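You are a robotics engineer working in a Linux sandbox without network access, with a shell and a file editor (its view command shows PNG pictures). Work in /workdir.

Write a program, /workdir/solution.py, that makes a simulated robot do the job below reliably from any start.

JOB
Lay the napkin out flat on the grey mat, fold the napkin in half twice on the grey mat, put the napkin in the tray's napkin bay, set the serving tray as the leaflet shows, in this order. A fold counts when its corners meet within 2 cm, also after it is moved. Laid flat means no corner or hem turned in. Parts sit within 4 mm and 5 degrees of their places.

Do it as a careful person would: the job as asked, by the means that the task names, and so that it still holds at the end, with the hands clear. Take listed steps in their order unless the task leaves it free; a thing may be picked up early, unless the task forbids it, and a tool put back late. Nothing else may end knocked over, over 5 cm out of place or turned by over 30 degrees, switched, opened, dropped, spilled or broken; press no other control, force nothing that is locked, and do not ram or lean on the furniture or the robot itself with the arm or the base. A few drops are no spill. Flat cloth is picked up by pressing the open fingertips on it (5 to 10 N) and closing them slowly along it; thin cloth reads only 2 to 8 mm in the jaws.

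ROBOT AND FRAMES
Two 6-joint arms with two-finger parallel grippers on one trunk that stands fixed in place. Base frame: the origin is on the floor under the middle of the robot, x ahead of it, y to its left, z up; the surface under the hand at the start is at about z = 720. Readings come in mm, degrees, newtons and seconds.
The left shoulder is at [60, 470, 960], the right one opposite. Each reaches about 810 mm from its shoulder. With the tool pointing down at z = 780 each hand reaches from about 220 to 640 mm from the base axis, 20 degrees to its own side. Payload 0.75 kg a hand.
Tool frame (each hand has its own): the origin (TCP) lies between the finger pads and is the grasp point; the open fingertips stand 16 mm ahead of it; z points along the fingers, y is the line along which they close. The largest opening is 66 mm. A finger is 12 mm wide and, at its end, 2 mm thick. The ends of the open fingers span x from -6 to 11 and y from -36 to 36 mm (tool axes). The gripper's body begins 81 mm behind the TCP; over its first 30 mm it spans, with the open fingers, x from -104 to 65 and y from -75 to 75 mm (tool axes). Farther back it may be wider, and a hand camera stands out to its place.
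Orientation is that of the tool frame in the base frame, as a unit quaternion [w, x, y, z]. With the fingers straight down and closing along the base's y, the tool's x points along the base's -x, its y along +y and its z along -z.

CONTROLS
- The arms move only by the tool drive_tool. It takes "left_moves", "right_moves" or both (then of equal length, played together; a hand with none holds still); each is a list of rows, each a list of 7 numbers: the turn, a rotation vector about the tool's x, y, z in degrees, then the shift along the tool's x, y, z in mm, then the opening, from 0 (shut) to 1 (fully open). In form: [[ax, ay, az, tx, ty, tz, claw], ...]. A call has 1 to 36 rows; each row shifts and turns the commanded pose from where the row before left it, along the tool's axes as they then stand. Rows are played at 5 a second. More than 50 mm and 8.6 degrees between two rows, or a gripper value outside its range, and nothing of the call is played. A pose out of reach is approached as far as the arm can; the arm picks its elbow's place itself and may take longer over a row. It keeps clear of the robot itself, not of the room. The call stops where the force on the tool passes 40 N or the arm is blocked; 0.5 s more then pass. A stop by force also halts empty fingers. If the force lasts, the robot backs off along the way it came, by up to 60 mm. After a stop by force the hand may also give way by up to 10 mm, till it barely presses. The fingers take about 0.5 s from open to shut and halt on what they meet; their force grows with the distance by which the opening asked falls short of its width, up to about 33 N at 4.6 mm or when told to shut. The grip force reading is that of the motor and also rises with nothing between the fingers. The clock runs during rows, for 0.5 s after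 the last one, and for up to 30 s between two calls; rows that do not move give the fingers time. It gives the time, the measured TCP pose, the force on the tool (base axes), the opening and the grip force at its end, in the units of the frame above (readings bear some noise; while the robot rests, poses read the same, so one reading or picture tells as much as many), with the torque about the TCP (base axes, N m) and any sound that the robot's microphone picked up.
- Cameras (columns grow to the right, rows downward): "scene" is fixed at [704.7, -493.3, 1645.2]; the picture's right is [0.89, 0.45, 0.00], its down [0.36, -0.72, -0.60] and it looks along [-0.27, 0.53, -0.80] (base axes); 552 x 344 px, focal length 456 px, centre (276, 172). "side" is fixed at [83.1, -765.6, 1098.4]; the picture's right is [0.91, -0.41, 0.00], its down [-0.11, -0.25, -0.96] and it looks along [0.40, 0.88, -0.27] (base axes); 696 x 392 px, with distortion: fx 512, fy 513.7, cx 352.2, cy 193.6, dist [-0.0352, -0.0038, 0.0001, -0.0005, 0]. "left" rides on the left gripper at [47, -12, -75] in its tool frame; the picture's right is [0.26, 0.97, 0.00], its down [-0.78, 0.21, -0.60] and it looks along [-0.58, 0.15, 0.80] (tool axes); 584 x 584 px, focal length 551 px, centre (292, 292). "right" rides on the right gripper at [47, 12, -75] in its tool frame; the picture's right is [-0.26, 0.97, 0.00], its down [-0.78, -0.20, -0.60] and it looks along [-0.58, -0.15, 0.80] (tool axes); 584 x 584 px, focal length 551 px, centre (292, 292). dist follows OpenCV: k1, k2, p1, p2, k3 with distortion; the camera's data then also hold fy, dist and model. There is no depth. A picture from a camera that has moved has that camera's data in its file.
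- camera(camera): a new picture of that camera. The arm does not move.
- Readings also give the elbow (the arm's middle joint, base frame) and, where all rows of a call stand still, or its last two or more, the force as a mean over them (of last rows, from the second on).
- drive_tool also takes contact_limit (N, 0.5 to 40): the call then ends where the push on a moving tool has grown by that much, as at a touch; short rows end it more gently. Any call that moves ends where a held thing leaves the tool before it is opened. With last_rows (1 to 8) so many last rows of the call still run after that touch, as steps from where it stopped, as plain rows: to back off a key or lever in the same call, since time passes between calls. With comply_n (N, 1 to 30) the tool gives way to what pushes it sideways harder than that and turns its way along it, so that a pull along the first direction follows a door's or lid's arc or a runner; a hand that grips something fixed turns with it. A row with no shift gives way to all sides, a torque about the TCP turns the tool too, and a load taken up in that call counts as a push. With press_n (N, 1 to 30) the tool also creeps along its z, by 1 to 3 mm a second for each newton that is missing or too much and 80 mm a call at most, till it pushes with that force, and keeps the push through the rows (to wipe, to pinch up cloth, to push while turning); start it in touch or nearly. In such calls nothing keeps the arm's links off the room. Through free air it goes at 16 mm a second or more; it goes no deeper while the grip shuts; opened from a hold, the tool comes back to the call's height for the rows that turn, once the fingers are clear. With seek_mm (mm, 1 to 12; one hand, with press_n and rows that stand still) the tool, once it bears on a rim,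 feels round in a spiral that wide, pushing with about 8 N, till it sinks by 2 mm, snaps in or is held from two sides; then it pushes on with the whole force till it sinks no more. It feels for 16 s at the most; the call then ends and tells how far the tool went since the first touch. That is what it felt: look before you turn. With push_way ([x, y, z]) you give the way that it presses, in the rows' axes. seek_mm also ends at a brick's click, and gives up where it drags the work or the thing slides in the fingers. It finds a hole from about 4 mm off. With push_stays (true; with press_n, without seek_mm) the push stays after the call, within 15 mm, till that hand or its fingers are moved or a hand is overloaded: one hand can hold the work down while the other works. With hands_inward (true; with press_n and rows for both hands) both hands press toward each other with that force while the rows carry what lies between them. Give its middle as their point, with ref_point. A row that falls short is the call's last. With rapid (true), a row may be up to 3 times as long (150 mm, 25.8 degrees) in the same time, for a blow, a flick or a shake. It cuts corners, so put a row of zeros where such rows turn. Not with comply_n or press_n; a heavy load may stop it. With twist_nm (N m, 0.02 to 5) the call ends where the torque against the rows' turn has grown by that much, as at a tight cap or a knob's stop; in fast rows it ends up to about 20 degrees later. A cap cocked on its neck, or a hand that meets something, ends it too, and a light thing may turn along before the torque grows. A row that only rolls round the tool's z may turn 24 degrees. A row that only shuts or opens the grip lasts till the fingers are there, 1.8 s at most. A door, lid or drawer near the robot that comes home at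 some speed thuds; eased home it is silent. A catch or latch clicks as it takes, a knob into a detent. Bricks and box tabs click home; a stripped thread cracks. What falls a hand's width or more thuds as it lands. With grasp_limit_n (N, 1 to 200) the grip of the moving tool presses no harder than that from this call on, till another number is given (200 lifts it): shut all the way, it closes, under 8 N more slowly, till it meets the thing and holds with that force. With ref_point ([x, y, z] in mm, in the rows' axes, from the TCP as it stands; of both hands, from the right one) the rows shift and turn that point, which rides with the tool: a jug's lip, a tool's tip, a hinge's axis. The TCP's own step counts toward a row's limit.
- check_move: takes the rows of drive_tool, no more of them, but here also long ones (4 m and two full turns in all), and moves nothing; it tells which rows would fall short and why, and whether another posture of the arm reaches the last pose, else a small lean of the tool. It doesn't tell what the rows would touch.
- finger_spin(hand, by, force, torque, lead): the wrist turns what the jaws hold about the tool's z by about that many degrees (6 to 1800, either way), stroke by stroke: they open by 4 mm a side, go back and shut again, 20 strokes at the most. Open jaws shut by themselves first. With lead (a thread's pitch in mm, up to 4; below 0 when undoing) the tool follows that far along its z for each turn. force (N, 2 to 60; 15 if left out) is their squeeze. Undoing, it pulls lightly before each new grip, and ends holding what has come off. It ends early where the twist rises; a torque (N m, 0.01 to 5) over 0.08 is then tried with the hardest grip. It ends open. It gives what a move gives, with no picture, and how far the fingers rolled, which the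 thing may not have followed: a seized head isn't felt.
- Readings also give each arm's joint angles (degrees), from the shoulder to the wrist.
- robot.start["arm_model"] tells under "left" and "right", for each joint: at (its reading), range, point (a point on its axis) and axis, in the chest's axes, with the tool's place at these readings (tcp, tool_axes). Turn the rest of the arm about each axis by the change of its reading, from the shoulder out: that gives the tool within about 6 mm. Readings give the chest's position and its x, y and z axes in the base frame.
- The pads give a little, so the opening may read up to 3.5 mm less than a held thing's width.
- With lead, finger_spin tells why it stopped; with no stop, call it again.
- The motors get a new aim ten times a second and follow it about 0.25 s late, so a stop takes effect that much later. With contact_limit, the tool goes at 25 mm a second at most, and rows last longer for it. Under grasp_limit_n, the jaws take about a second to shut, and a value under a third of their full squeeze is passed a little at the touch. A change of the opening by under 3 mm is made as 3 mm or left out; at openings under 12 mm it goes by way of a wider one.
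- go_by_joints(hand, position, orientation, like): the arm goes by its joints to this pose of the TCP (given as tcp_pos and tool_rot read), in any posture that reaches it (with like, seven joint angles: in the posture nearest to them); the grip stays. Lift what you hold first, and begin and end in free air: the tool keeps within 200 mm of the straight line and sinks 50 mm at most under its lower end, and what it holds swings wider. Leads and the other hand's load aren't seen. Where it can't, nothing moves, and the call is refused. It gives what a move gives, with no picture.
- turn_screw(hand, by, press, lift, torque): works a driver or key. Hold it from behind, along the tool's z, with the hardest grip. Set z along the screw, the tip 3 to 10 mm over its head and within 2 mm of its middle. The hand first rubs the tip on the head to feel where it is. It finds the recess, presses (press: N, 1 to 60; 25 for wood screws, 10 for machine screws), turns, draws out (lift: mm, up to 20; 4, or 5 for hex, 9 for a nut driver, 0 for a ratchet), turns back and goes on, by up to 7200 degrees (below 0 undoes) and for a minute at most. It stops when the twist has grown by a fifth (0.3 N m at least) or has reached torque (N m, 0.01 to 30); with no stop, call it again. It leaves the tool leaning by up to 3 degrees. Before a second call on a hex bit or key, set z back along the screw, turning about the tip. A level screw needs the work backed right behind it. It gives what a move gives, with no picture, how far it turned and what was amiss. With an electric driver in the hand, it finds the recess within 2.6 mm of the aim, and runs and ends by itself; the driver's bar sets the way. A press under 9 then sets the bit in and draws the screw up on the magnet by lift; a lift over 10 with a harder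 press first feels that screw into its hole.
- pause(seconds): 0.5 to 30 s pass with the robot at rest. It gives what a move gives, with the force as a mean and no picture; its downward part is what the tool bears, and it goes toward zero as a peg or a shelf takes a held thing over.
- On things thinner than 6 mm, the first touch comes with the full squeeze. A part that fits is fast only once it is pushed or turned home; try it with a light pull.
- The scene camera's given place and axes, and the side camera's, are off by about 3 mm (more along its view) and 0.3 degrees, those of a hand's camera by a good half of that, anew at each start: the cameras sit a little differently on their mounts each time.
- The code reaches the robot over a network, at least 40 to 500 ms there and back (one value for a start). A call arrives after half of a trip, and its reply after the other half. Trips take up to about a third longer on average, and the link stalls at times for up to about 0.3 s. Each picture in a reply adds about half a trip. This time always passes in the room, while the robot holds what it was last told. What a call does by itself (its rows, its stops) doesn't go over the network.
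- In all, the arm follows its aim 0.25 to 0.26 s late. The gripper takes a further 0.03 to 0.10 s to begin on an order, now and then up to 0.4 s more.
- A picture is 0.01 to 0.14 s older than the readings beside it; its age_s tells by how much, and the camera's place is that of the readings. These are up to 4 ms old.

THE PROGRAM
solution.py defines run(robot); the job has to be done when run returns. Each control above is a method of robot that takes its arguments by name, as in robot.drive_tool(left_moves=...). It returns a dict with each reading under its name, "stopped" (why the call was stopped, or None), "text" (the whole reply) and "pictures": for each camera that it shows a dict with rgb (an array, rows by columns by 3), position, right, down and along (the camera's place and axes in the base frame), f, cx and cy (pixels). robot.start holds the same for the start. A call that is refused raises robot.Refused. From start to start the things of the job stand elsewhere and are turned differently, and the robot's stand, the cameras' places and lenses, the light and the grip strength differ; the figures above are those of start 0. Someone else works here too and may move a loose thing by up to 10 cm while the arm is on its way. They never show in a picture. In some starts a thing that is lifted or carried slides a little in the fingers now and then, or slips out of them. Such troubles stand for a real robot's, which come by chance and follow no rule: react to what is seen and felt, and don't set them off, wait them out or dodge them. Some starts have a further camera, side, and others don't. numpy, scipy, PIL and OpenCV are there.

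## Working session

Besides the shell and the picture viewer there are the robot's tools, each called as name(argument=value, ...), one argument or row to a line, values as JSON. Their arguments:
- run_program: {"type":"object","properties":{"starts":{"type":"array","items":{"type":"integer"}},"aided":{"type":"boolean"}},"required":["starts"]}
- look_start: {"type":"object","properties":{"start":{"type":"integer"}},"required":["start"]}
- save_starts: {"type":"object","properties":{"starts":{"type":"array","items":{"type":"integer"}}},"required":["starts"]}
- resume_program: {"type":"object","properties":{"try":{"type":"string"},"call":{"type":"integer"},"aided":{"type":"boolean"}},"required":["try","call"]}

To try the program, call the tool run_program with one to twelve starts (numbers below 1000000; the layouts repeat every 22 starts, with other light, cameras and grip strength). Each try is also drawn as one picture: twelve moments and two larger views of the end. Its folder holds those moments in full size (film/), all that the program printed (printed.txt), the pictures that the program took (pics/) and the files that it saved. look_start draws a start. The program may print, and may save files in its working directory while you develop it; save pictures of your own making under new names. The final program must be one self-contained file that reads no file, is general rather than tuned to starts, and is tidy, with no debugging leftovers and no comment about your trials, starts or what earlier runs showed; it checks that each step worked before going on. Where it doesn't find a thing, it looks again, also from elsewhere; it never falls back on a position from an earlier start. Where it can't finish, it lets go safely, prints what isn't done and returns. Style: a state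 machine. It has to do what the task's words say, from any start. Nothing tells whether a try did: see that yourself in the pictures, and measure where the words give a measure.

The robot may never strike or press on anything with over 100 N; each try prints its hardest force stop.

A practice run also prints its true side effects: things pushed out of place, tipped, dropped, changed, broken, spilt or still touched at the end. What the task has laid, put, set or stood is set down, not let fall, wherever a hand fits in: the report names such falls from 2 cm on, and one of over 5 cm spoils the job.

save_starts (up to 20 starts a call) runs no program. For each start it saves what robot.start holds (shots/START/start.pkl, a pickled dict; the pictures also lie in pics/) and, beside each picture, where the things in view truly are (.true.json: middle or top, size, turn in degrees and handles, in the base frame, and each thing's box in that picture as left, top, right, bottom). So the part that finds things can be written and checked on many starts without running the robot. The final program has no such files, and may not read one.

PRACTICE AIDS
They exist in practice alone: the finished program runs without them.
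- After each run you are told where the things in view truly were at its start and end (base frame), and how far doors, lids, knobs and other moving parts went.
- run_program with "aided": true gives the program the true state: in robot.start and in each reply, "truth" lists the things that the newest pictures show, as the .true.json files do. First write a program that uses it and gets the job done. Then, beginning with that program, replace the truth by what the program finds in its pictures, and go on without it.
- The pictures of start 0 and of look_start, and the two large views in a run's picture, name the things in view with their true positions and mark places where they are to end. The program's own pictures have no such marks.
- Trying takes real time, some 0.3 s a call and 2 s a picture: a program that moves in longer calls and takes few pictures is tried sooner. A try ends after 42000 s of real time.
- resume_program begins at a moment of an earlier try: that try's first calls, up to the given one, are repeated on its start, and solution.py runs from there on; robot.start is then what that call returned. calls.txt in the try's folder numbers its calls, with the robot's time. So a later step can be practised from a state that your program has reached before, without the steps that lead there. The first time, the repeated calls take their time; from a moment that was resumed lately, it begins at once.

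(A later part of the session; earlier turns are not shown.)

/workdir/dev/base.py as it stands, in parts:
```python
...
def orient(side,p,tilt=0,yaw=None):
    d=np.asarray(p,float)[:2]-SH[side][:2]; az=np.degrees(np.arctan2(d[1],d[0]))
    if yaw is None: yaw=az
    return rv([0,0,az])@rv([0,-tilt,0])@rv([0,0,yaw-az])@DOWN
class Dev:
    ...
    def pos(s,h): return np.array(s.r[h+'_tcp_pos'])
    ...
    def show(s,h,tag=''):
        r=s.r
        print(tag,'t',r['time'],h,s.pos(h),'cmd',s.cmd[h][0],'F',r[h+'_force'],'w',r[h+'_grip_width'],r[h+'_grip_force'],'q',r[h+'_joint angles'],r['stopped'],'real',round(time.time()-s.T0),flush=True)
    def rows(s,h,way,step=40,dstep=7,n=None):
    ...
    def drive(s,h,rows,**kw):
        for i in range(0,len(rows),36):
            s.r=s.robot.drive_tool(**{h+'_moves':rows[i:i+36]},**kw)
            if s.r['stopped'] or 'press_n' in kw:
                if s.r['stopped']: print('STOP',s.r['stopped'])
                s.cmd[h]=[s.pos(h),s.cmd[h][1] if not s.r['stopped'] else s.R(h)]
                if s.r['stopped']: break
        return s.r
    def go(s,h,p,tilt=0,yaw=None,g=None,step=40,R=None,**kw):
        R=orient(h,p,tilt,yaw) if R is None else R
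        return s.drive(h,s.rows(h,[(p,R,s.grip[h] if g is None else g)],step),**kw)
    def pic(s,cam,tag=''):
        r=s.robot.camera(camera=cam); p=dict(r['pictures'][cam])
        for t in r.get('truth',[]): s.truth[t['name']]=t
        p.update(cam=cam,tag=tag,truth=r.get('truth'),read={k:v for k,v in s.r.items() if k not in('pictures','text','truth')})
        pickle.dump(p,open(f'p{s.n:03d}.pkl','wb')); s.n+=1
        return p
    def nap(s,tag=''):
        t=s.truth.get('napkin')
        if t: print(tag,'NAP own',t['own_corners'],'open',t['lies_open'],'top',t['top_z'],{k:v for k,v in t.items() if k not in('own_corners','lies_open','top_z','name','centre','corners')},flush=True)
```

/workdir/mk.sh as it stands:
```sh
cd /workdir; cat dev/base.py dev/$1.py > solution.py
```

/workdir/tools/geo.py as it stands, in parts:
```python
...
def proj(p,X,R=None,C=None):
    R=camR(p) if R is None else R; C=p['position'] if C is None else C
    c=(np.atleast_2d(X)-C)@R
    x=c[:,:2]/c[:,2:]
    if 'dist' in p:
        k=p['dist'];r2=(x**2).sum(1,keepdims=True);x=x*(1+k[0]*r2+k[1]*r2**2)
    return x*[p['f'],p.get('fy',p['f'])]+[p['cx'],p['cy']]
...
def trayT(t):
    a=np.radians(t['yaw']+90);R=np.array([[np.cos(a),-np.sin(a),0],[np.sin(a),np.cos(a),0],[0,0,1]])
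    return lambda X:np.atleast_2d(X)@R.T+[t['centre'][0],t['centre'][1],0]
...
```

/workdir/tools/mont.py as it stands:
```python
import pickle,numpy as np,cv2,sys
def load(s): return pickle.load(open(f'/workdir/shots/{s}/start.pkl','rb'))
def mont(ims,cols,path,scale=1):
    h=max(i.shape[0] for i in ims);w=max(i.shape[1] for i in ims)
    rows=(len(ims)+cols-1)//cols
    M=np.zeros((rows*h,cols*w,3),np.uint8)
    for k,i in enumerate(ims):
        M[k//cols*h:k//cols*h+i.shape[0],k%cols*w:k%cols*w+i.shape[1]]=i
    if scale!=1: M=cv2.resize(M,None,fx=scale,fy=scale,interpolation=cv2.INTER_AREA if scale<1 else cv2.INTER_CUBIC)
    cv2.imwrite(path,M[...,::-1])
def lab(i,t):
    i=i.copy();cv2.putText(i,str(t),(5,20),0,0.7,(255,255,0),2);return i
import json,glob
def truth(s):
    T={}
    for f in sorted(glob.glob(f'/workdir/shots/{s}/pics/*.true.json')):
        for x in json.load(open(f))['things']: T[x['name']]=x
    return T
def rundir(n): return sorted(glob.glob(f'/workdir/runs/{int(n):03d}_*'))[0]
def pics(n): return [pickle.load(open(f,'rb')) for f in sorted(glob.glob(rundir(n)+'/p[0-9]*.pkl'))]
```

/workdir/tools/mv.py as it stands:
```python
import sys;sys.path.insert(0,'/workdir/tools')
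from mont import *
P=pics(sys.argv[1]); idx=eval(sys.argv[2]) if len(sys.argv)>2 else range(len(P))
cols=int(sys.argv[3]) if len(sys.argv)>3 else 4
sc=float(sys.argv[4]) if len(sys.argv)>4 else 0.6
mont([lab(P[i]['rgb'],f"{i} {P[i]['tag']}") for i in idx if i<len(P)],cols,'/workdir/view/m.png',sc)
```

resume_program(
  try="005_start0",
  call=23,
  aided=true,
)

```text
start 0: the program ran to its end; ended at 51 s after 18 calls; force stops 0; side effects: none; picture: runs/006_start0/film.png
truly, at the start (base frame, mm): napkin middle [333.0, 119.0, 747.0], its own corners [[267.0, 235.0, 727.0], [263.0, 62.0, 727.0], [325.0, 111.0, 797.0], [442.0, 194.0, 727.0]], 21% lying open; grey mat top [468.0, 520.0, 720.0], turned -90.0 degrees; serving tray middle [363.0, 120.0, 730.0], turned -102.0 degrees; oil cruet middle [547.0, -129.0, 767.0], turned -163.0 degrees; yellow stopper middle [545.0, -200.0, 733.0], turned -137.0 degrees; salt pot middle [290.0, -90.0, 743.0], turned 93.0 degrees; blue lid middle [442.0, -228.0, 732.0], turned -61.0 degrees; oregano pot middle [417.0, -126.0, 743.0], turned -5.0 degrees; green lid middle [299.0, -188.0, 732.0], turned -81.0 degrees; pepper pot middle [219.0, -120.0, 743.0], turned 157.0 degrees; black lid middle [228.0, -198.0, 732.0], turned -110.0 degrees; caper jar middle [393.0, -375.0, 753.0], turned -90.0 degrees; olive oil tin middle [262.0, -375.0, 740.0], turned 0.0 degrees; sea salt box middle [483.0, -370.0, 740.0], turned -86.0 degrees; tray leaflet middle [732.0, -8.0, 853.0], turned -90.0 degrees
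truly, at the end (base frame, mm): napkin middle [453.0, 497.0, 735.0], its own corners [[298.0, 607.0, 734.0], [515.0, 479.0, 751.0], [484.0, 498.0, 721.0], [590.0, 452.0, 721.0]], 23% lying open; grey mat top [468.0, 520.0, 720.0], turned -90.0 degrees; tray's napkin bay top [324.0, 128.0, 726.0], turned -102.0 degrees; serving tray middle [363.0, 120.0, 730.0], turned -102.0 degrees; oil cruet middle [547.0, -129.0, 767.0], turned -163.0 degrees; yellow stopper middle [545.0, -200.0, 733.0], turned -137.0 degrees; salt pot middle [290.0, -90.0, 743.0], turned 93.0 degrees; blue lid middle [442.0, -228.0, 732.0], turned -61.0 degrees; oregano pot middle [417.0, -126.0, 743.0], turned -5.0 degrees; green lid middle [299.0, -188.0, 732.0], turned -81.0 degrees; pepper pot middle [219.0, -120.0, 743.0], turned 157.0 degrees; black lid middle [228.0, -198.0, 732.0], turned -110.0 degrees; olive oil tin middle [262.0, -375.0, 740.0], turned 0.0 degrees; brown carton left bottom flap middle [235.0, -540.0, 728.0], turned to 0.0 degrees (shut 90.0, open 0.0); brown carton left wall middle [318.0, -540.0, 728.0], turned to 2.0 degrees (shut 90.0, open 0.0); caper jar middle [393.0, -375.0, 753.0], turned -90.0 degrees
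truly, parts that move: brown carton left bottom flap turns from 90 (shut) to 0 (open) degrees: 0 at the start, 0 to 0 on the way, 0 at the end; brown carton left wall turns from 90 (shut) to 0 (open) degrees: 2 at the start, 2 to 2 on the way, 2 at the end
 t 33.7 left [ 560.2  401.8 1117.3] cmd [ 560.  400. 1120.] F [-5.2, 1.3, -3.5] w 2.3 20.8 q [7.7, 0.8, 0.0, 89.1, 0.1, 45.3, -0.4] None real 19
 NAP own [[553.0, 404.0, 1102.0], [614.0, 391.0, 900.0], [530.0, 457.0, 754.0], [648.0, 346.0, 829.0]] open 0.09 top 1142.0 {}
 t 35.5 left [ 600.3  400.5 1008.6] cmd [ 600.  400. 1010.] F [-8.2, -0.3, -2.9] w 2.3 20.4 q [7.4, 18.0, 0.0, 80.5, -0.1, 51.9, -0.7] None real 34
 NAP own [[589.0, 403.0, 995.0], [649.0, 397.0, 784.0], [543.0, 475.0, 721.0], [678.0, 351.0, 721.0]] open 0.11 top 1027.0 {}
 t 38.4 left [485.3 480.1 863.7] cmd [480. 480. 860.] F [0.5, -0.1, 3.3] w 2.3 20.6 q [-1.4, 16.5, 0.0, 108.2, 0.1, 44.9, -9.3] None real 59
 NAP own [[470.0, 484.0, 854.0], [635.0, 397.0, 732.0], [543.0, 474.0, 721.0], [688.0, 389.0, 721.0]] open 0.16 top 877.0 {}
 t 40.8 left [387.9 548.3 773.7] cmd [380. 550. 770.] F [1.1, -0.2, 2.9] w 2.3 20.9 q [-13.6, 21.0, 0.0, 123.9, 0.3, 34.8, -21.6] None real 79
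 NAP own [[371.0, 552.0, 767.0], [586.0, 433.0, 752.0], [538.0, 476.0, 721.0], [657.0, 401.0, 721.0]] open 0.21 top 786.0 {}
 t 42.7 left [313.8 597.2 746.8] cmd [310. 600. 750.] F [5.4, 2.3, -5.1] w 2.3 20.8 q [-26.7, 20.8, 0.0, 134.7, 0.4, 25.4, -34.8] None real 95
 NAP own [[296.0, 601.0, 740.0], [515.0, 480.0, 751.0], [484.0, 498.0, 721.0], [590.0, 452.0, 721.0]] open 0.22 top 769.0 {}
 NAP own [[298.0, 607.0, 734.0], [515.0, 479.0, 751.0], [484.0, 498.0, 721.0], [590.0, 452.0, 721.0]] open 0.23 top 767.0 {}
 t 50.9 left [ 351.2  500.9 1148.8] cmd [ 350.  500. 1150.] F [-6.6, -0.2, -4.2] w 66.1 0.0 q [-6.1, -3.9, 0.0, 78.0, 0.1, 115.9, -6.0] None real 121
```

```bash
cd /workdir; ls runs; python3 tools/mv.py 6 "range(20)" 3 0.75
```

```text
003_start0
004_start0
005_start0
006_start0
```

View /workdir/view/m.png

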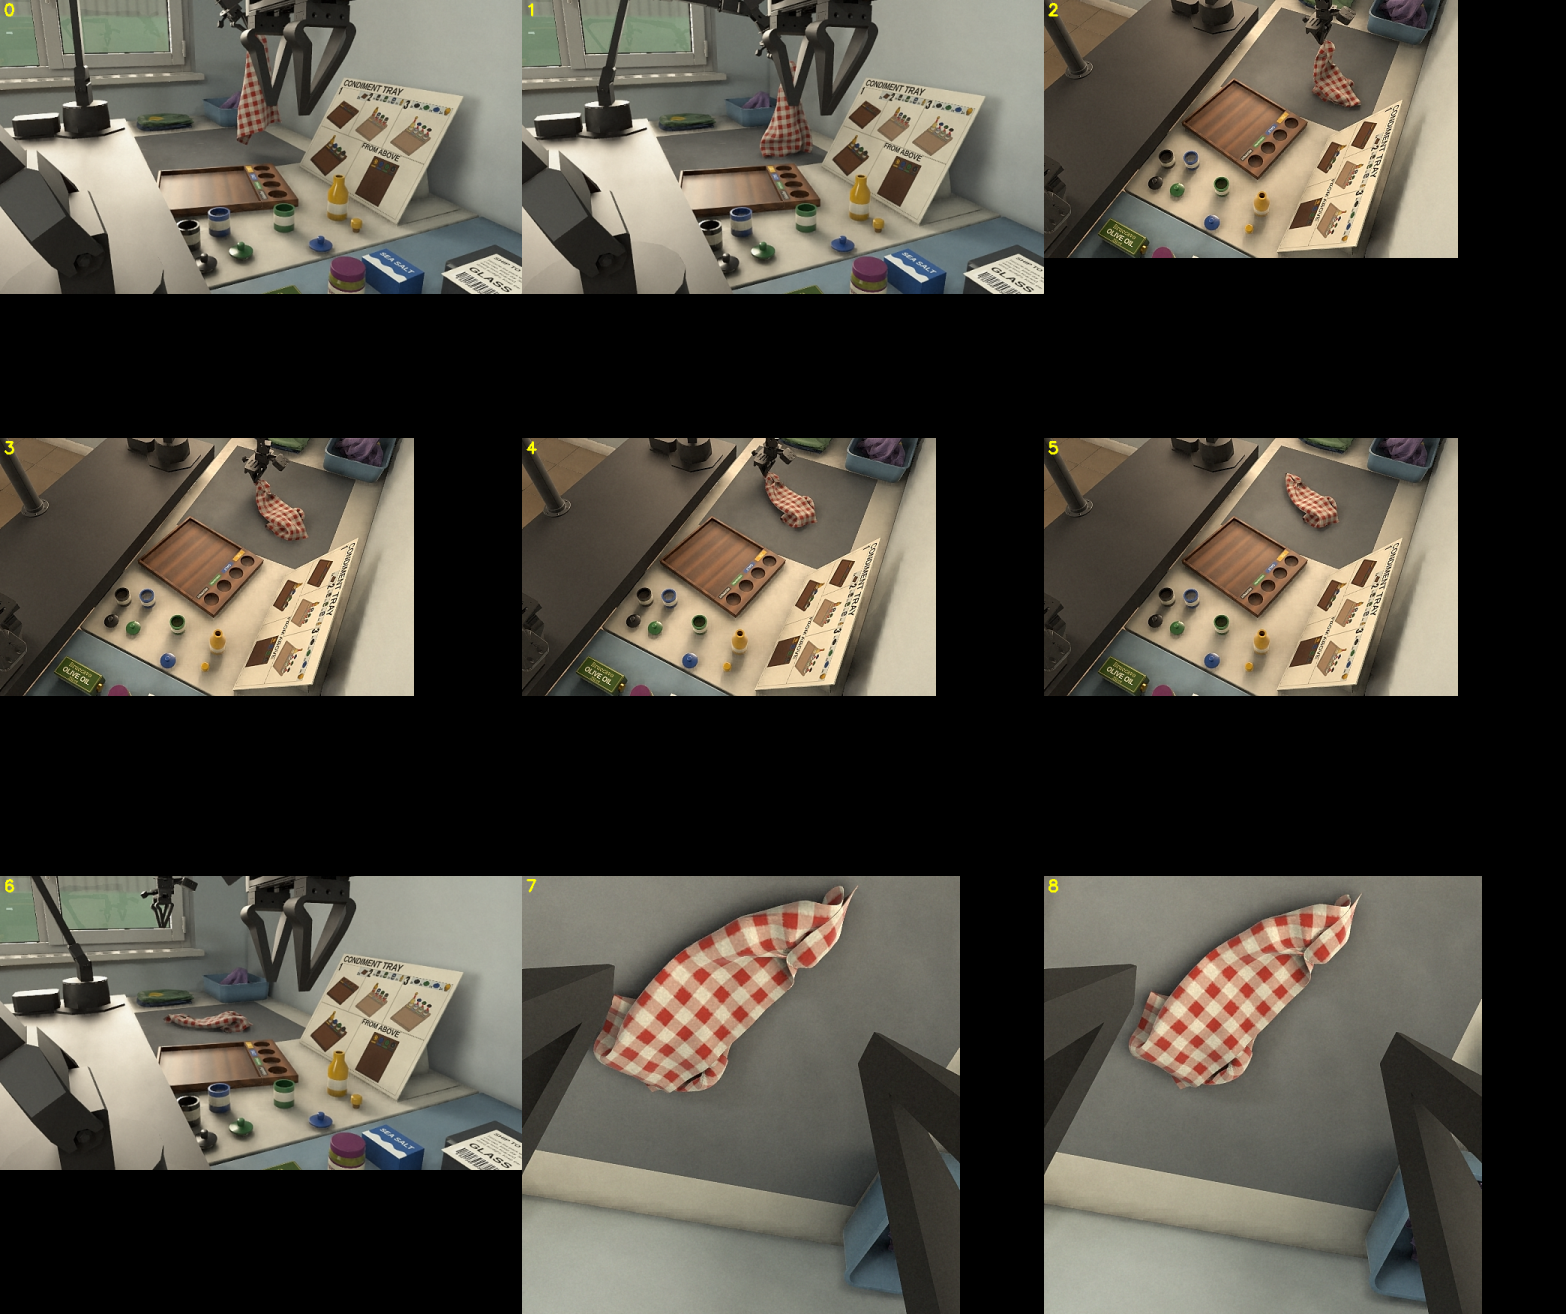

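```bash
cd /workdir; cat >> tools/geo.py <<'E'
def ortho(p,x0,x1,y0,y1,z,res=1.0,f=None,R=None,C=None):
    xs=np.arange(x1,x0,-res);ys=np.arange(y1,y0,-res)
    X=np.stack([*np.meshgrid(xs,ys,indexing='ij'),np.full((len(xs),len(ys)),float(z))],-1).reshape(-1,3)
    if f: X=f(X)
    u=(proj(p,X,R,C)-0.5).reshape(len(xs),len(ys),2).astype(np.float32)
    return cv2.remap(p['rgb'],u[...,0],u[...,1],cv2.INTER_CUBIC)
def grid(im,x1,y1,res,step=50):
    im=im.copy()
    for x in np.arange(np.floor(x1/step)*step,x1-im.shape[0]*res,-step):
        r=int((x1-x)/res);cv2.line(im,(0,r),(12,r),(0,255,255),1);cv2.putText(im,str(int(x)),(14,r+4),0,0.4,(0,255,255),1)
    for y in np.arange(np.floor(y1/step)*step,y1-im.shape[1]*res,-step):
        r=int((y1-y)/res);cv2.line(im,(r,0),(r,12),(0,255,255),1);cv2.putText(im,str(int(y)),(r-10,24),0,0.4,(0,255,255),1)
    return im
E
python3 -c "
import sys;sys.path.insert(0,'tools')
from geo import *
P=pics(4);T=truth(0);f=trayT(T['serving tray'])
a=grid(ortho(P[4],-180,180,-160,160,727,0.45,f),180,160,0.45)
b=grid(ortho(P[10],-180,180,-160,160,740,0.45,f),180,160,0.45)
mont([a,b],2,'view/m.png',1)"
```

```text
(no output)
```

View /workdir/view/m.png

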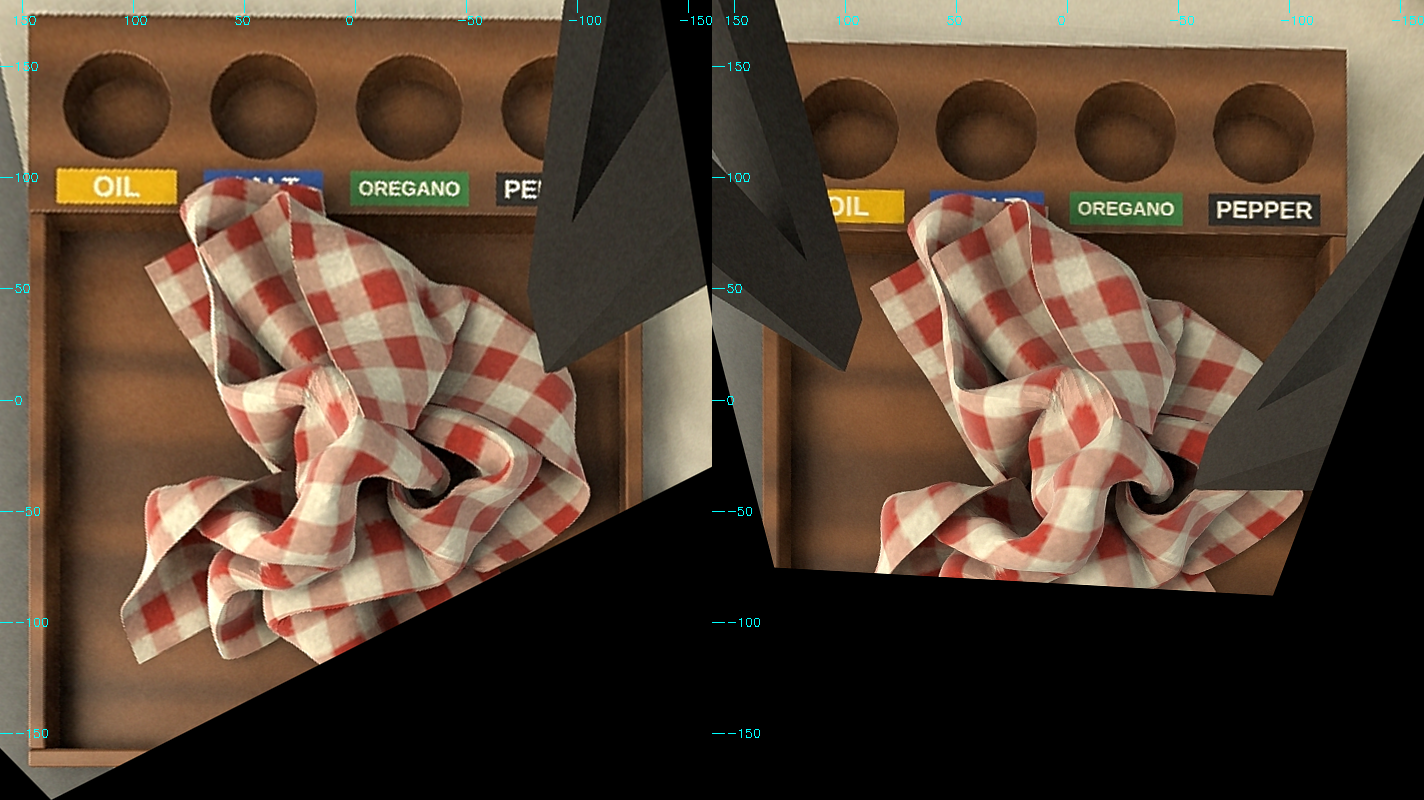

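```bash
cd /workdir; python3 -c "
import sys;sys.path.insert(0,'tools')
from geo import *
o=[]
for s,c in ((9,'left'),(15,'left')):
    T=truth(s);f=trayT(T['serving tray'])
    o.append(grid(ortho(load(s)['pictures'][c],-180,120,-160,160,727,0.6,f),120,160,0.6))
mont(o,2,'view/m.png',1)"
```

```text
(no output)
```

View /workdir/view/m.png

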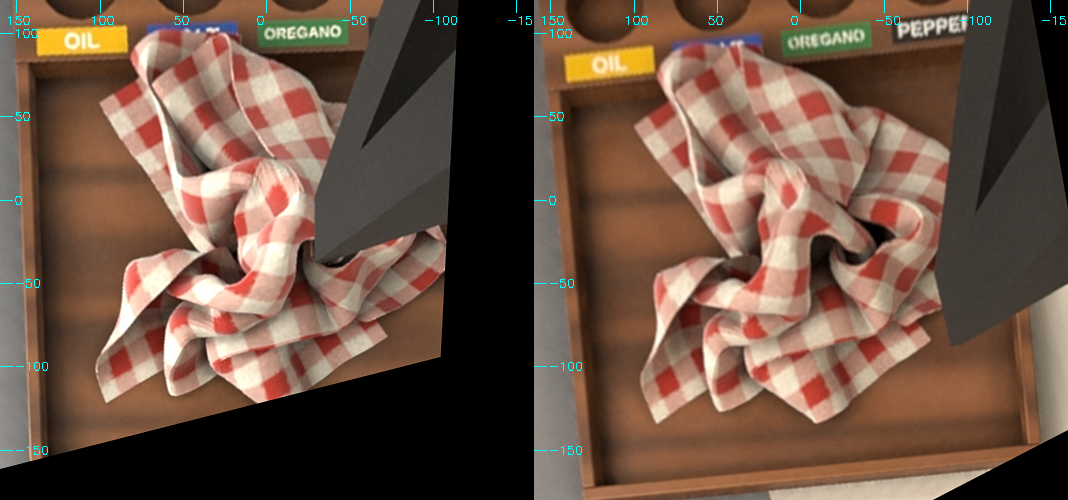

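```bash
cd /workdir; cat >> dev/base.py <<'E'
def settle(d,h,p,n=2,axes=(1,1,1)):
    for k in range(n):
        e=(np.asarray(p,float)-d.pos(h))*axes
        if np.linalg.norm(e)<1: break
        d.go(h,d.cmd[h][0]+e,R=d.cmd[h][1])
def pinch(d,h,p,z,yaw=None,tilt=0,press=6,w=30,pics=True,n=6):
    g0=w/66
    R=orient(h,p,tilt,yaw); tip=np.array([p[0],p[1],z]); ax=R[:,2]
    d.go(h,tip-ax*16+[0,0,60],R=R,g=g0); d.go(h,tip-ax*16+[0,0,6],R=R,step=30); settle(d,h,tip-ax*16,1,(1,1,0)); d.show(h,'above')
    if pics: d.pic(h,'above')
    way=[float(v) for v in d.R(h).T@[0,0,-1]]
    d.drive(h,[[0,0,0,0,0,0,g0]]*3+[[0,0,0,0,0,0,float(g)] for g in np.linspace(g0,0,n+1)[1:]]+[[0,0,0,0,0,0,0]],press_n=press,push_way=way); d.grip[h]=0; d.show(h,'closed')
    if pics: d.pic(h,'closed')
def u(a): return np.array([np.cos(np.radians(a)),np.sin(np.radians(a)),0])
E
cat > dev/e4.py <<'E'
def run(robot):
    d=Dev(robot); h='left'
    d.go('right',[250,-350,1000],50,50); d.pic('scene'); d.nap()
    c=np.array(d.truth['napkin']['own_corners'])
    p=c[0]+13*u(-29.5)
    pinch(d,h,p,726,yaw=-119.5,w=28)
    d.drive(h,d.rows(h,[([p[0]+20,p[1]-30,900],orient(h,p,0,-119.5),0),([360,130,1150],orient(h,p,0,-119.5),0),([380,330,1200],orient(h,[380,330],10,-119.5),0)],step=40)); d.show(h); d.pic('side'); d.pic('scene');  d.nap()
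    d.go('right',[350,-50,1000],50,80); d.pic('right'); d.nap(); d.pic('left')
E
sh mk.sh e4
```

```text
(no output)
```

run_program(
  starts=[0],
  aided=true,
)

```text
start 0: the program ran to its end; ended at 23 s after 14 calls; force stops 0; side effects: none; picture: runs/007_start0/film.png
truly, at the start (base frame, mm): napkin middle [333.0, 119.0, 747.0], its own corners [[267.0, 235.0, 727.0], [263.0, 62.0, 727.0], [325.0, 111.0, 797.0], [442.0, 194.0, 727.0]], 21% lying open; grey mat top [468.0, 520.0, 720.0], turned -90.0 degrees; serving tray middle [363.0, 120.0, 730.0], turned -102.0 degrees; oil cruet middle [547.0, -129.0, 767.0], turned -163.0 degrees; yellow stopper middle [545.0, -200.0, 733.0], turned -137.0 degrees; salt pot middle [290.0, -90.0, 743.0], turned 93.0 degrees; blue lid middle [442.0, -228.0, 732.0], turned -61.0 degrees; oregano pot middle [417.0, -126.0, 743.0], turned -5.0 degrees; green lid middle [299.0, -188.0, 732.0], turned -81.0 degrees; pepper pot middle [219.0, -120.0, 743.0], turned 157.0 degrees; black lid middle [228.0, -198.0, 732.0], turned -110.0 degrees; caper jar middle [393.0, -375.0, 753.0], turned -90.0 degrees; olive oil tin middle [262.0, -375.0, 740.0], turned 0.0 degrees; sea salt box middle [483.0, -370.0, 740.0], turned -86.0 degrees; tray leaflet middle [732.0, -8.0, 853.0], turned -90.0 degrees
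truly, at the end (base frame, mm): napkin middle [333.0, 120.0, 747.0], its own corners [[271.0, 236.0, 727.0], [263.0, 62.0, 727.0], [326.0, 112.0, 797.0], [442.0, 194.0, 727.0]], 21% lying open; grey mat top [468.0, 520.0, 720.0], turned -90.0 degrees; tray's napkin bay top [324.0, 128.0, 726.0], turned -102.0 degrees; serving tray middle [363.0, 120.0, 730.0], turned -102.0 degrees; oil cruet middle [547.0, -129.0, 767.0], turned -163.0 degrees; yellow stopper middle [545.0, -200.0, 733.0], turned -137.0 degrees; salt pot middle [290.0, -90.0, 743.0], turned 93.0 degrees; blue lid middle [442.0, -228.0, 732.0], turned -61.0 degrees; oregano pot middle [417.0, -126.0, 743.0], turned -5.0 degrees; green lid middle [299.0, -188.0, 732.0], turned -81.0 degrees; pepper pot middle [219.0, -120.0, 743.0], turned 157.0 degrees; black lid middle [228.0, -198.0, 732.0], turned -110.0 degrees; caper jar middle [393.0, -375.0, 753.0], turned -90.0 degrees; olive oil tin middle [262.0, -375.0, 740.0], turned 0.0 degrees; tray leaflet middle [732.0, -8.0, 853.0], turned -90.0 degrees; sea salt box middle [483.0, -370.0, 740.0], turned -86.0 degrees
 NAP own [[267.0, 235.0, 727.0], [263.0, 62.0, 727.0], [325.0, 111.0, 797.0], [442.0, 194.0, 727.0]] open 0.21 top 803.0 {}
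above t 9.5 left [278.8 228.  749.4] cmd [275.4 232.1 748. ] F [0.9, -1.7, 1.3] w 28.1 0.1 q [47.9, 24.0, 0.0, 126.3, 0.0, 29.3, -71.8] None real 16
closed t 14.1 left [280.2 226.2 743. ] cmd [280.2 226.2 743. ] F [0.5, -1.1, 8.7] w 0.0 25.3 q [47.8, 25.1, 0.0, 126.5, 0.3, 27.1, -71.9] None real 44
 t 18.9 left [ 377.9  335.2 1191.9] cmd [ 380.  330. 1200.] F [7.2, -2.9, 7.3] w 0.0 26.0 q [22.7, -3.8, 0.0, 69.0, 0.4, 105.2, -96.6] None real 57
 NAP own [[271.0, 236.0, 727.0], [263.0, 62.0, 727.0], [326.0, 112.0, 797.0], [442.0, 194.0, 727.0]] open 0.21 top 803.0 {}
 NAP own [[271.0, 236.0, 727.0], [263.0, 62.0, 727.0], [326.0, 112.0, 797.0], [442.0, 194.0, 727.0]] open 0.21 top 803.0 {}
```

```bash
cd /workdir; python3 tools/mv.py 7 "range(1,20)" 3 0.75
```

```text
(no output)
```

View /workdir/view/m.png

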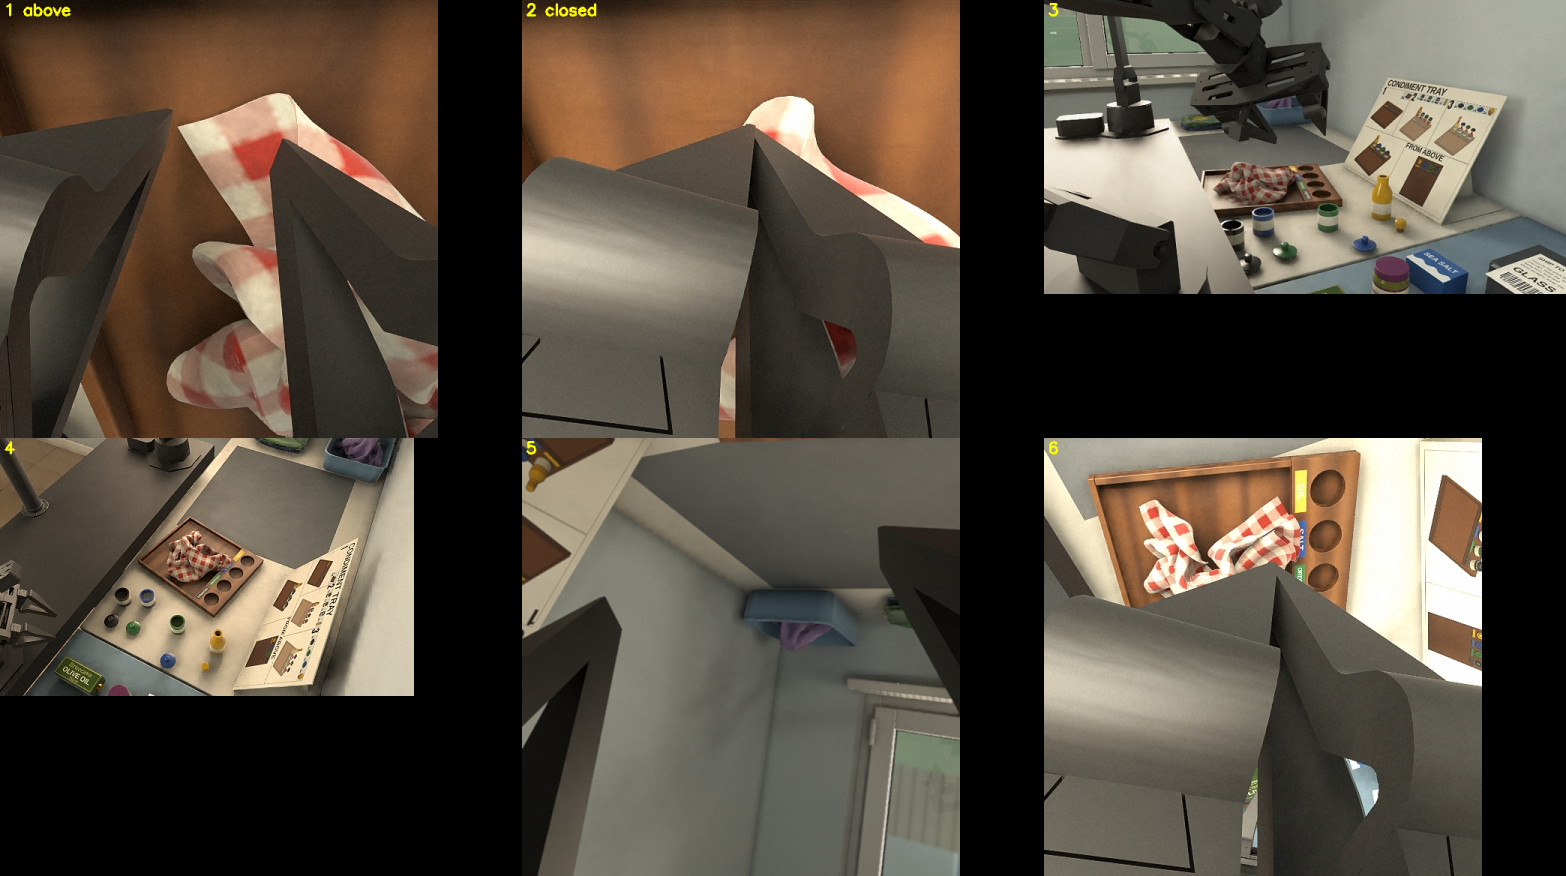

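```bash
cd /workdir; cat > dev/e4.py <<'E'
def run(robot):
    d=Dev(robot); h='left'
    d.go('right',[250,-350,1000],50,50); 
    for off,w,yaw,pr,n in [(20,34,-119.5,7,10),(22,34,-29.5,7,10),(25,44,-119.5,9,12),(25,50,-29.5,9,12)]:
        d.pic('scene'); d.nap()
        c=np.array(d.truth['napkin']['own_corners'])
        p=c[0]+off*u(-29.5)
        pinch(d,h,p,726,yaw=yaw,w=w,press=pr,n=n)
        d.go(h,[p[0],p[1],790],0,yaw); d.show(h)
        if d.r['left_grip_width']>0.8: break
    else: return
    d.drive(h,d.rows(h,[([p[0]+20,p[1]-30,900],orient(h,p,0,yaw),0),([360,130,1150],orient(h,p,0,yaw),0),([380,330,1200],orient(h,[380,330],10,yaw),0)],step=40)); d.show(h); d.pic('side'); d.pic('scene');  d.nap()
    d.go('right',[350,-50,1000],50,80); d.pic('right'); d.nap(); d.pic('left')
E
sh mk.sh e4
```

```text
(no output)
```

run_program(
  starts=[0],
  aided=true,
)

```text
start 0: the program ran to its end; ended at 38 s after 23 calls; force stops 0; side effects: table napkin is still touched; picture: runs/008_start0/film.png
truly, at the start (base frame, mm): napkin middle [333.0, 119.0, 747.0], its own corners [[267.0, 235.0, 727.0], [263.0, 62.0, 727.0], [325.0, 111.0, 797.0], [442.0, 194.0, 727.0]], 21% lying open; grey mat top [468.0, 520.0, 720.0], turned -90.0 degrees; serving tray middle [363.0, 120.0, 730.0], turned -102.0 degrees; oil cruet middle [547.0, -129.0, 767.0], turned -163.0 degrees; yellow stopper middle [545.0, -200.0, 733.0], turned -137.0 degrees; salt pot middle [290.0, -90.0, 743.0], turned 93.0 degrees; blue lid middle [442.0, -228.0, 732.0], turned -61.0 degrees; oregano pot middle [417.0, -126.0, 743.0], turned -5.0 degrees; green lid middle [299.0, -188.0, 732.0], turned -81.0 degrees; pepper pot middle [219.0, -120.0, 743.0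], turned 157.0 degrees; black lid middle [228.0, -198.0, 732.0], turned -110.0 degrees; caper jar middle [393.0, -375.0, 753.0], turned -90.0 degrees; olive oil tin middle [262.0, -375.0, 740.0], turned 0.0 degrees; sea salt box middle [483.0, -370.0, 740.0], turned -86.0 degrees; tray leaflet middle [732.0, -8.0, 853.0], turned -90.0 degrees
truly, at the end (base frame, mm): napkin middle [400.0, 319.0, 945.0], its own corners [[360.0, 346.0, 1182.0], [432.0, 362.0, 850.0], [355.0, 254.0, 767.0], [344.0, 340.0, 866.0]], 9% lying open; grey mat top [468.0, 520.0, 720.0], turned -90.0 degrees; tray's napkin bay top [324.0, 128.0, 726.0], turned -102.0 degrees; serving tray middle [363.0, 120.0, 730.0], turned -102.0 degrees; oil cruet middle [547.0, -129.0, 767.0], turned -163.0 degrees; yellow stopper middle [545.0, -200.0, 733.0], turned -137.0 degrees; salt pot middle [290.0, -90.0, 743.0], turned 93.0 degrees; blue lid middle [442.0, -228.0, 732.0], turned -61.0 degrees; oregano pot middle [417.0, -126.0, 743.0], turned -5.0 degrees; green lid middle [299.0, -188.0, 732.0], turned -81.0 degrees; pepper pot middle [219.0, -120.0, 743.0], turned 157.0 degrees; black lid middle [228.0, -198.0, 732.0], turned -110.0 degrees; caper jar middle [393.0, -375.0, 753.0], turned -90.0 degrees; olive oil tin middle [262.0, -375.0, 740.0], turned 0.0 degrees; tray leaflet middle [732.0, -8.0, 853.0], turned -90.0 degrees; sea salt box middle [483.0, -370.0, 740.0], turned -86.0 degrees
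 NAP own [[267.0, 235.0, 727.0], [263.0, 62.0, 727.0], [325.0, 111.0, 797.0], [442.0, 194.0, 727.0]] open 0.21 top 803.0 {}
above t 9.5 left [284.8 225.9 749.4] cmd [281.8 229.4 748. ] F [2.1, -2.1, 0.6] w 33.8 0.0 q [47.3, 24.5, 0.0, 125.2, 0.3, 29.7, -72.4] None real 18
closed t 16.1 left [286.7 223.9 742.9] cmd [286.7 223.9 742.9] F [0.5, -1.2, 11.7] w 0.0 25.3 q [47.2, 25.7, 0.0, 125.2, 0.3, 27.8, -72.6] None real 67
 t 17.6 left [281.4 228.5 781.8] cmd [284.4 225.2 790. ] F [4.1, -3.7, -3.8] w 0.0 26.0 q [47.4, 18.5, 0.0, 125.9, 0.3, 35.3, -72.4] None real 78
 NAP own [[273.0, 240.0, 727.0], [263.0, 62.0, 727.0], [326.0, 114.0, 795.0], [442.0, 194.0, 727.0]] open 0.22 top 800.0 {}
above t 23.3 left [290.4 230.2 744.6] cmd [295.8 226.3 748. ] F [-3.7, 3.8, 1.8] w 33.8 0.0 q [46.1, 25.5, 0.0, 124.9, 0.1, 29.3, 16.2] None real 87
closed t 29.0 left [294.3 227.3 742.9] cmd [294.3 227.3 742.9] F [-0.8, 1.0, 9.7] w 1.5 33.7 q [45.8, 26.1, 0.0, 124.2, 0.7, 28.7, 15.6] None real 129
 t 30.4 left [290.3 232.3 781.1] cmd [292.1 229.2 790. ] F [3.9, -4.1, -4.6] w 1.5 33.0 q [46.0, 19.2, 0.0, 124.9, -0.1, 36.0, 16.6] None real 141
 t 34.4 left [ 379.5  335.2 1190.8] cmd [ 380.  330. 1200.] F [7.2, -2.3, 6.6] w 1.5 32.8 q [22.6, -3.4, 0.0, 68.8, 0.5, 105.2, -6.3] None real 170
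 NAP own [[361.0, 346.0, 1182.0], [434.0, 347.0, 849.0], [350.0, 236.0, 771.0], [344.0, 327.0, 865.0]] open 0.09 top 1190.0 {}
 NAP own [[360.0, 346.0, 1182.0], [423.0, 364.0, 850.0], [353.0, 251.0, 768.0], [336.0, 336.0, 867.0]] open 0.09 top 1190.0 {}
```

```bash
cd /workdir; python3 tools/mv.py 8 "[i for i in range(1,len(P)) if P[i]['cam']!='scene']" 4 0.6
```

```text
(no output)
```

View /workdir/view/m.png

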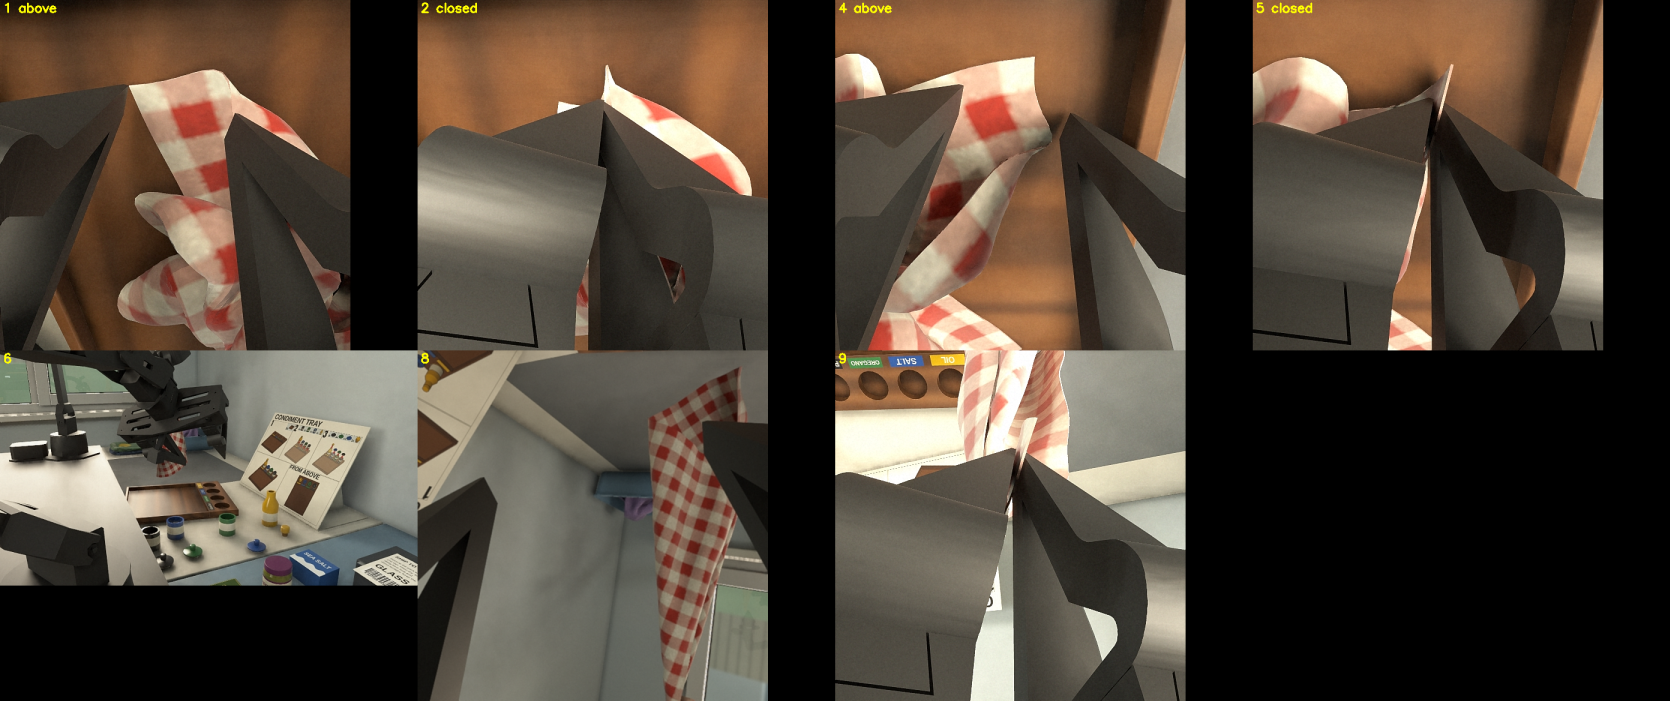

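```bash
cd /workdir; cat >> dev/base.py <<'E'
def path(d,h,pts,step=40,**kw):
    way=[(np.array(p[:3],float),orient(h,p,p[3],p[4]),p[5] if len(p)>5 else d.grip[h]) for p in pts]
    return d.drive(h,d.rows(h,way,step),**kw)
def look(d,at=(450,520),tag=''):
    path(d,'left',[[at[0]-140,at[1],1130,-15,0,1]],step=48); d.pic('left',tag); d.nap(tag)
E
cat > dev/e5.py <<'E'
def run(robot):
    d=Dev(robot); h='left'
    path(d,h,[[570,680,1230,50,-60]]); d.show(h); d.r=robot.pause(seconds=1.5); d.pic('side'); d.nap()
    path(d,h,[[420,540,960,15,-60]]); d.pic('scene'); d.nap()
    path(d,h,[[260,380,760,0,-60]]);  d.pic('scene'); d.nap()
    path(d,h,[[260,380,750,0,-60,0.5],[260,380,750,0,-60,0.5],[260,380,850,0,-60,0.5]]); look(d); d.pic('scene'); d.pic('side')
E
sh mk.sh e5
```

```text
(no output)
```

resume_program(
  try="008_start0",
  call=23,
  aided=true,
)

```text
start 0: the program ran to its end; ended at 54 s after 12 calls; force stops 0; side effects: none; picture: runs/009_start0/film.png
truly, at the start (base frame, mm): napkin middle [333.0, 119.0, 747.0], its own corners [[267.0, 235.0, 727.0], [263.0, 62.0, 727.0], [325.0, 111.0, 797.0], [442.0, 194.0, 727.0]], 21% lying open; grey mat top [468.0, 520.0, 720.0], turned -90.0 degrees; serving tray middle [363.0, 120.0, 730.0], turned -102.0 degrees; oil cruet middle [547.0, -129.0, 767.0], turned -163.0 degrees; yellow stopper middle [545.0, -200.0, 733.0], turned -137.0 degrees; salt pot middle [290.0, -90.0, 743.0], turned 93.0 degrees; blue lid middle [442.0, -228.0, 732.0], turned -61.0 degrees; oregano pot middle [417.0, -126.0, 743.0], turned -5.0 degrees; green lid middle [299.0, -188.0, 732.0], turned -81.0 degrees; pepper pot middle [219.0, -120.0, 743.0], turned 157.0 degrees; black lid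 middle [228.0, -198.0, 732.0], turned -110.0 degrees; caper jar middle [393.0, -375.0, 753.0], turned -90.0 degrees; olive oil tin middle [262.0, -375.0, 740.0], turned 0.0 degrees; sea salt box middle [483.0, -370.0, 740.0], turned -86.0 degrees; tray leaflet middle [732.0, -8.0, 853.0], turned -90.0 degrees
truly, at the end (base frame, mm): napkin middle [402.0, 509.0, 733.0], its own corners [[263.0, 314.0, 752.0], [495.0, 476.0, 721.0], [446.0, 557.0, 721.0], [423.0, 571.0, 722.0]], 30% lying open; grey mat top [468.0, 520.0, 720.0], turned -90.0 degrees; tray's napkin bay top [324.0, 128.0, 726.0], turned -102.0 degrees; serving tray middle [363.0, 120.0, 730.0], turned -102.0 degrees; oil cruet middle [547.0, -129.0, 767.0], turned -163.0 degrees; yellow stopper middle [545.0, -200.0, 733.0], turned -137.0 degrees; salt pot middle [290.0, -90.0, 743.0], turned 93.0 degrees; blue lid middle [442.0, -228.0, 732.0], turned -61.0 degrees; oregano pot middle [417.0, -126.0, 743.0], turned -5.0 degrees; green lid middle [299.0, -188.0, 732.0], turned -81.0 degrees; pepper pot middle [219.0, -120.0, 743.0], turned 157.0 degrees; black lid middle [228.0, -198.0, 732.0], turned -110.0 degrees; caper jar middle [393.0, -375.0, 753.0], turned -90.0 degrees; tray leaflet middle [732.0, -8.0, 853.0], turned -90.0 degrees; olive oil tin middle [262.0, -375.0, 740.0], turned 0.0 degrees; sea salt box middle [483.0, -370.0, 740.0], turned -86.0 degrees
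 t 40.8 left [ 565.7  682.5 1226.9] cmd [ 570.  680. 1230.] F [-7.5, -4.4, -6.6] w 1.5 33.1 q [-23.3, 12.0, 0.0, 55.2, 1.6, 63.6, -82.9] None real 16
 NAP own [[559.0, 704.0, 1224.0], [630.0, 694.0, 889.0], [511.0, 647.0, 803.0], [544.0, 725.0, 906.0]] open 0.09 top 1229.0 {}
 NAP own [[411.0, 560.0, 953.0], [517.0, 514.0, 721.0], [484.0, 606.0, 721.0], [470.0, 627.0, 721.0]] open 0.17 top 960.0 {}
 NAP own [[256.0, 397.0, 759.0], [495.0, 476.0, 721.0], [446.0, 557.0, 721.0], [422.0, 571.0, 722.0]] open 0.29 top 771.0 {}
 NAP own [[263.0, 314.0, 752.0], [495.0, 476.0, 721.0], [446.0, 557.0, 721.0], [423.0, 571.0, 722.0]] open 0.3 top 768.0 {}
```

```bash
cd /workdir; python3 tools/mv.py 9 "range(20)" 3 0.75
```

```text
(no output)
```

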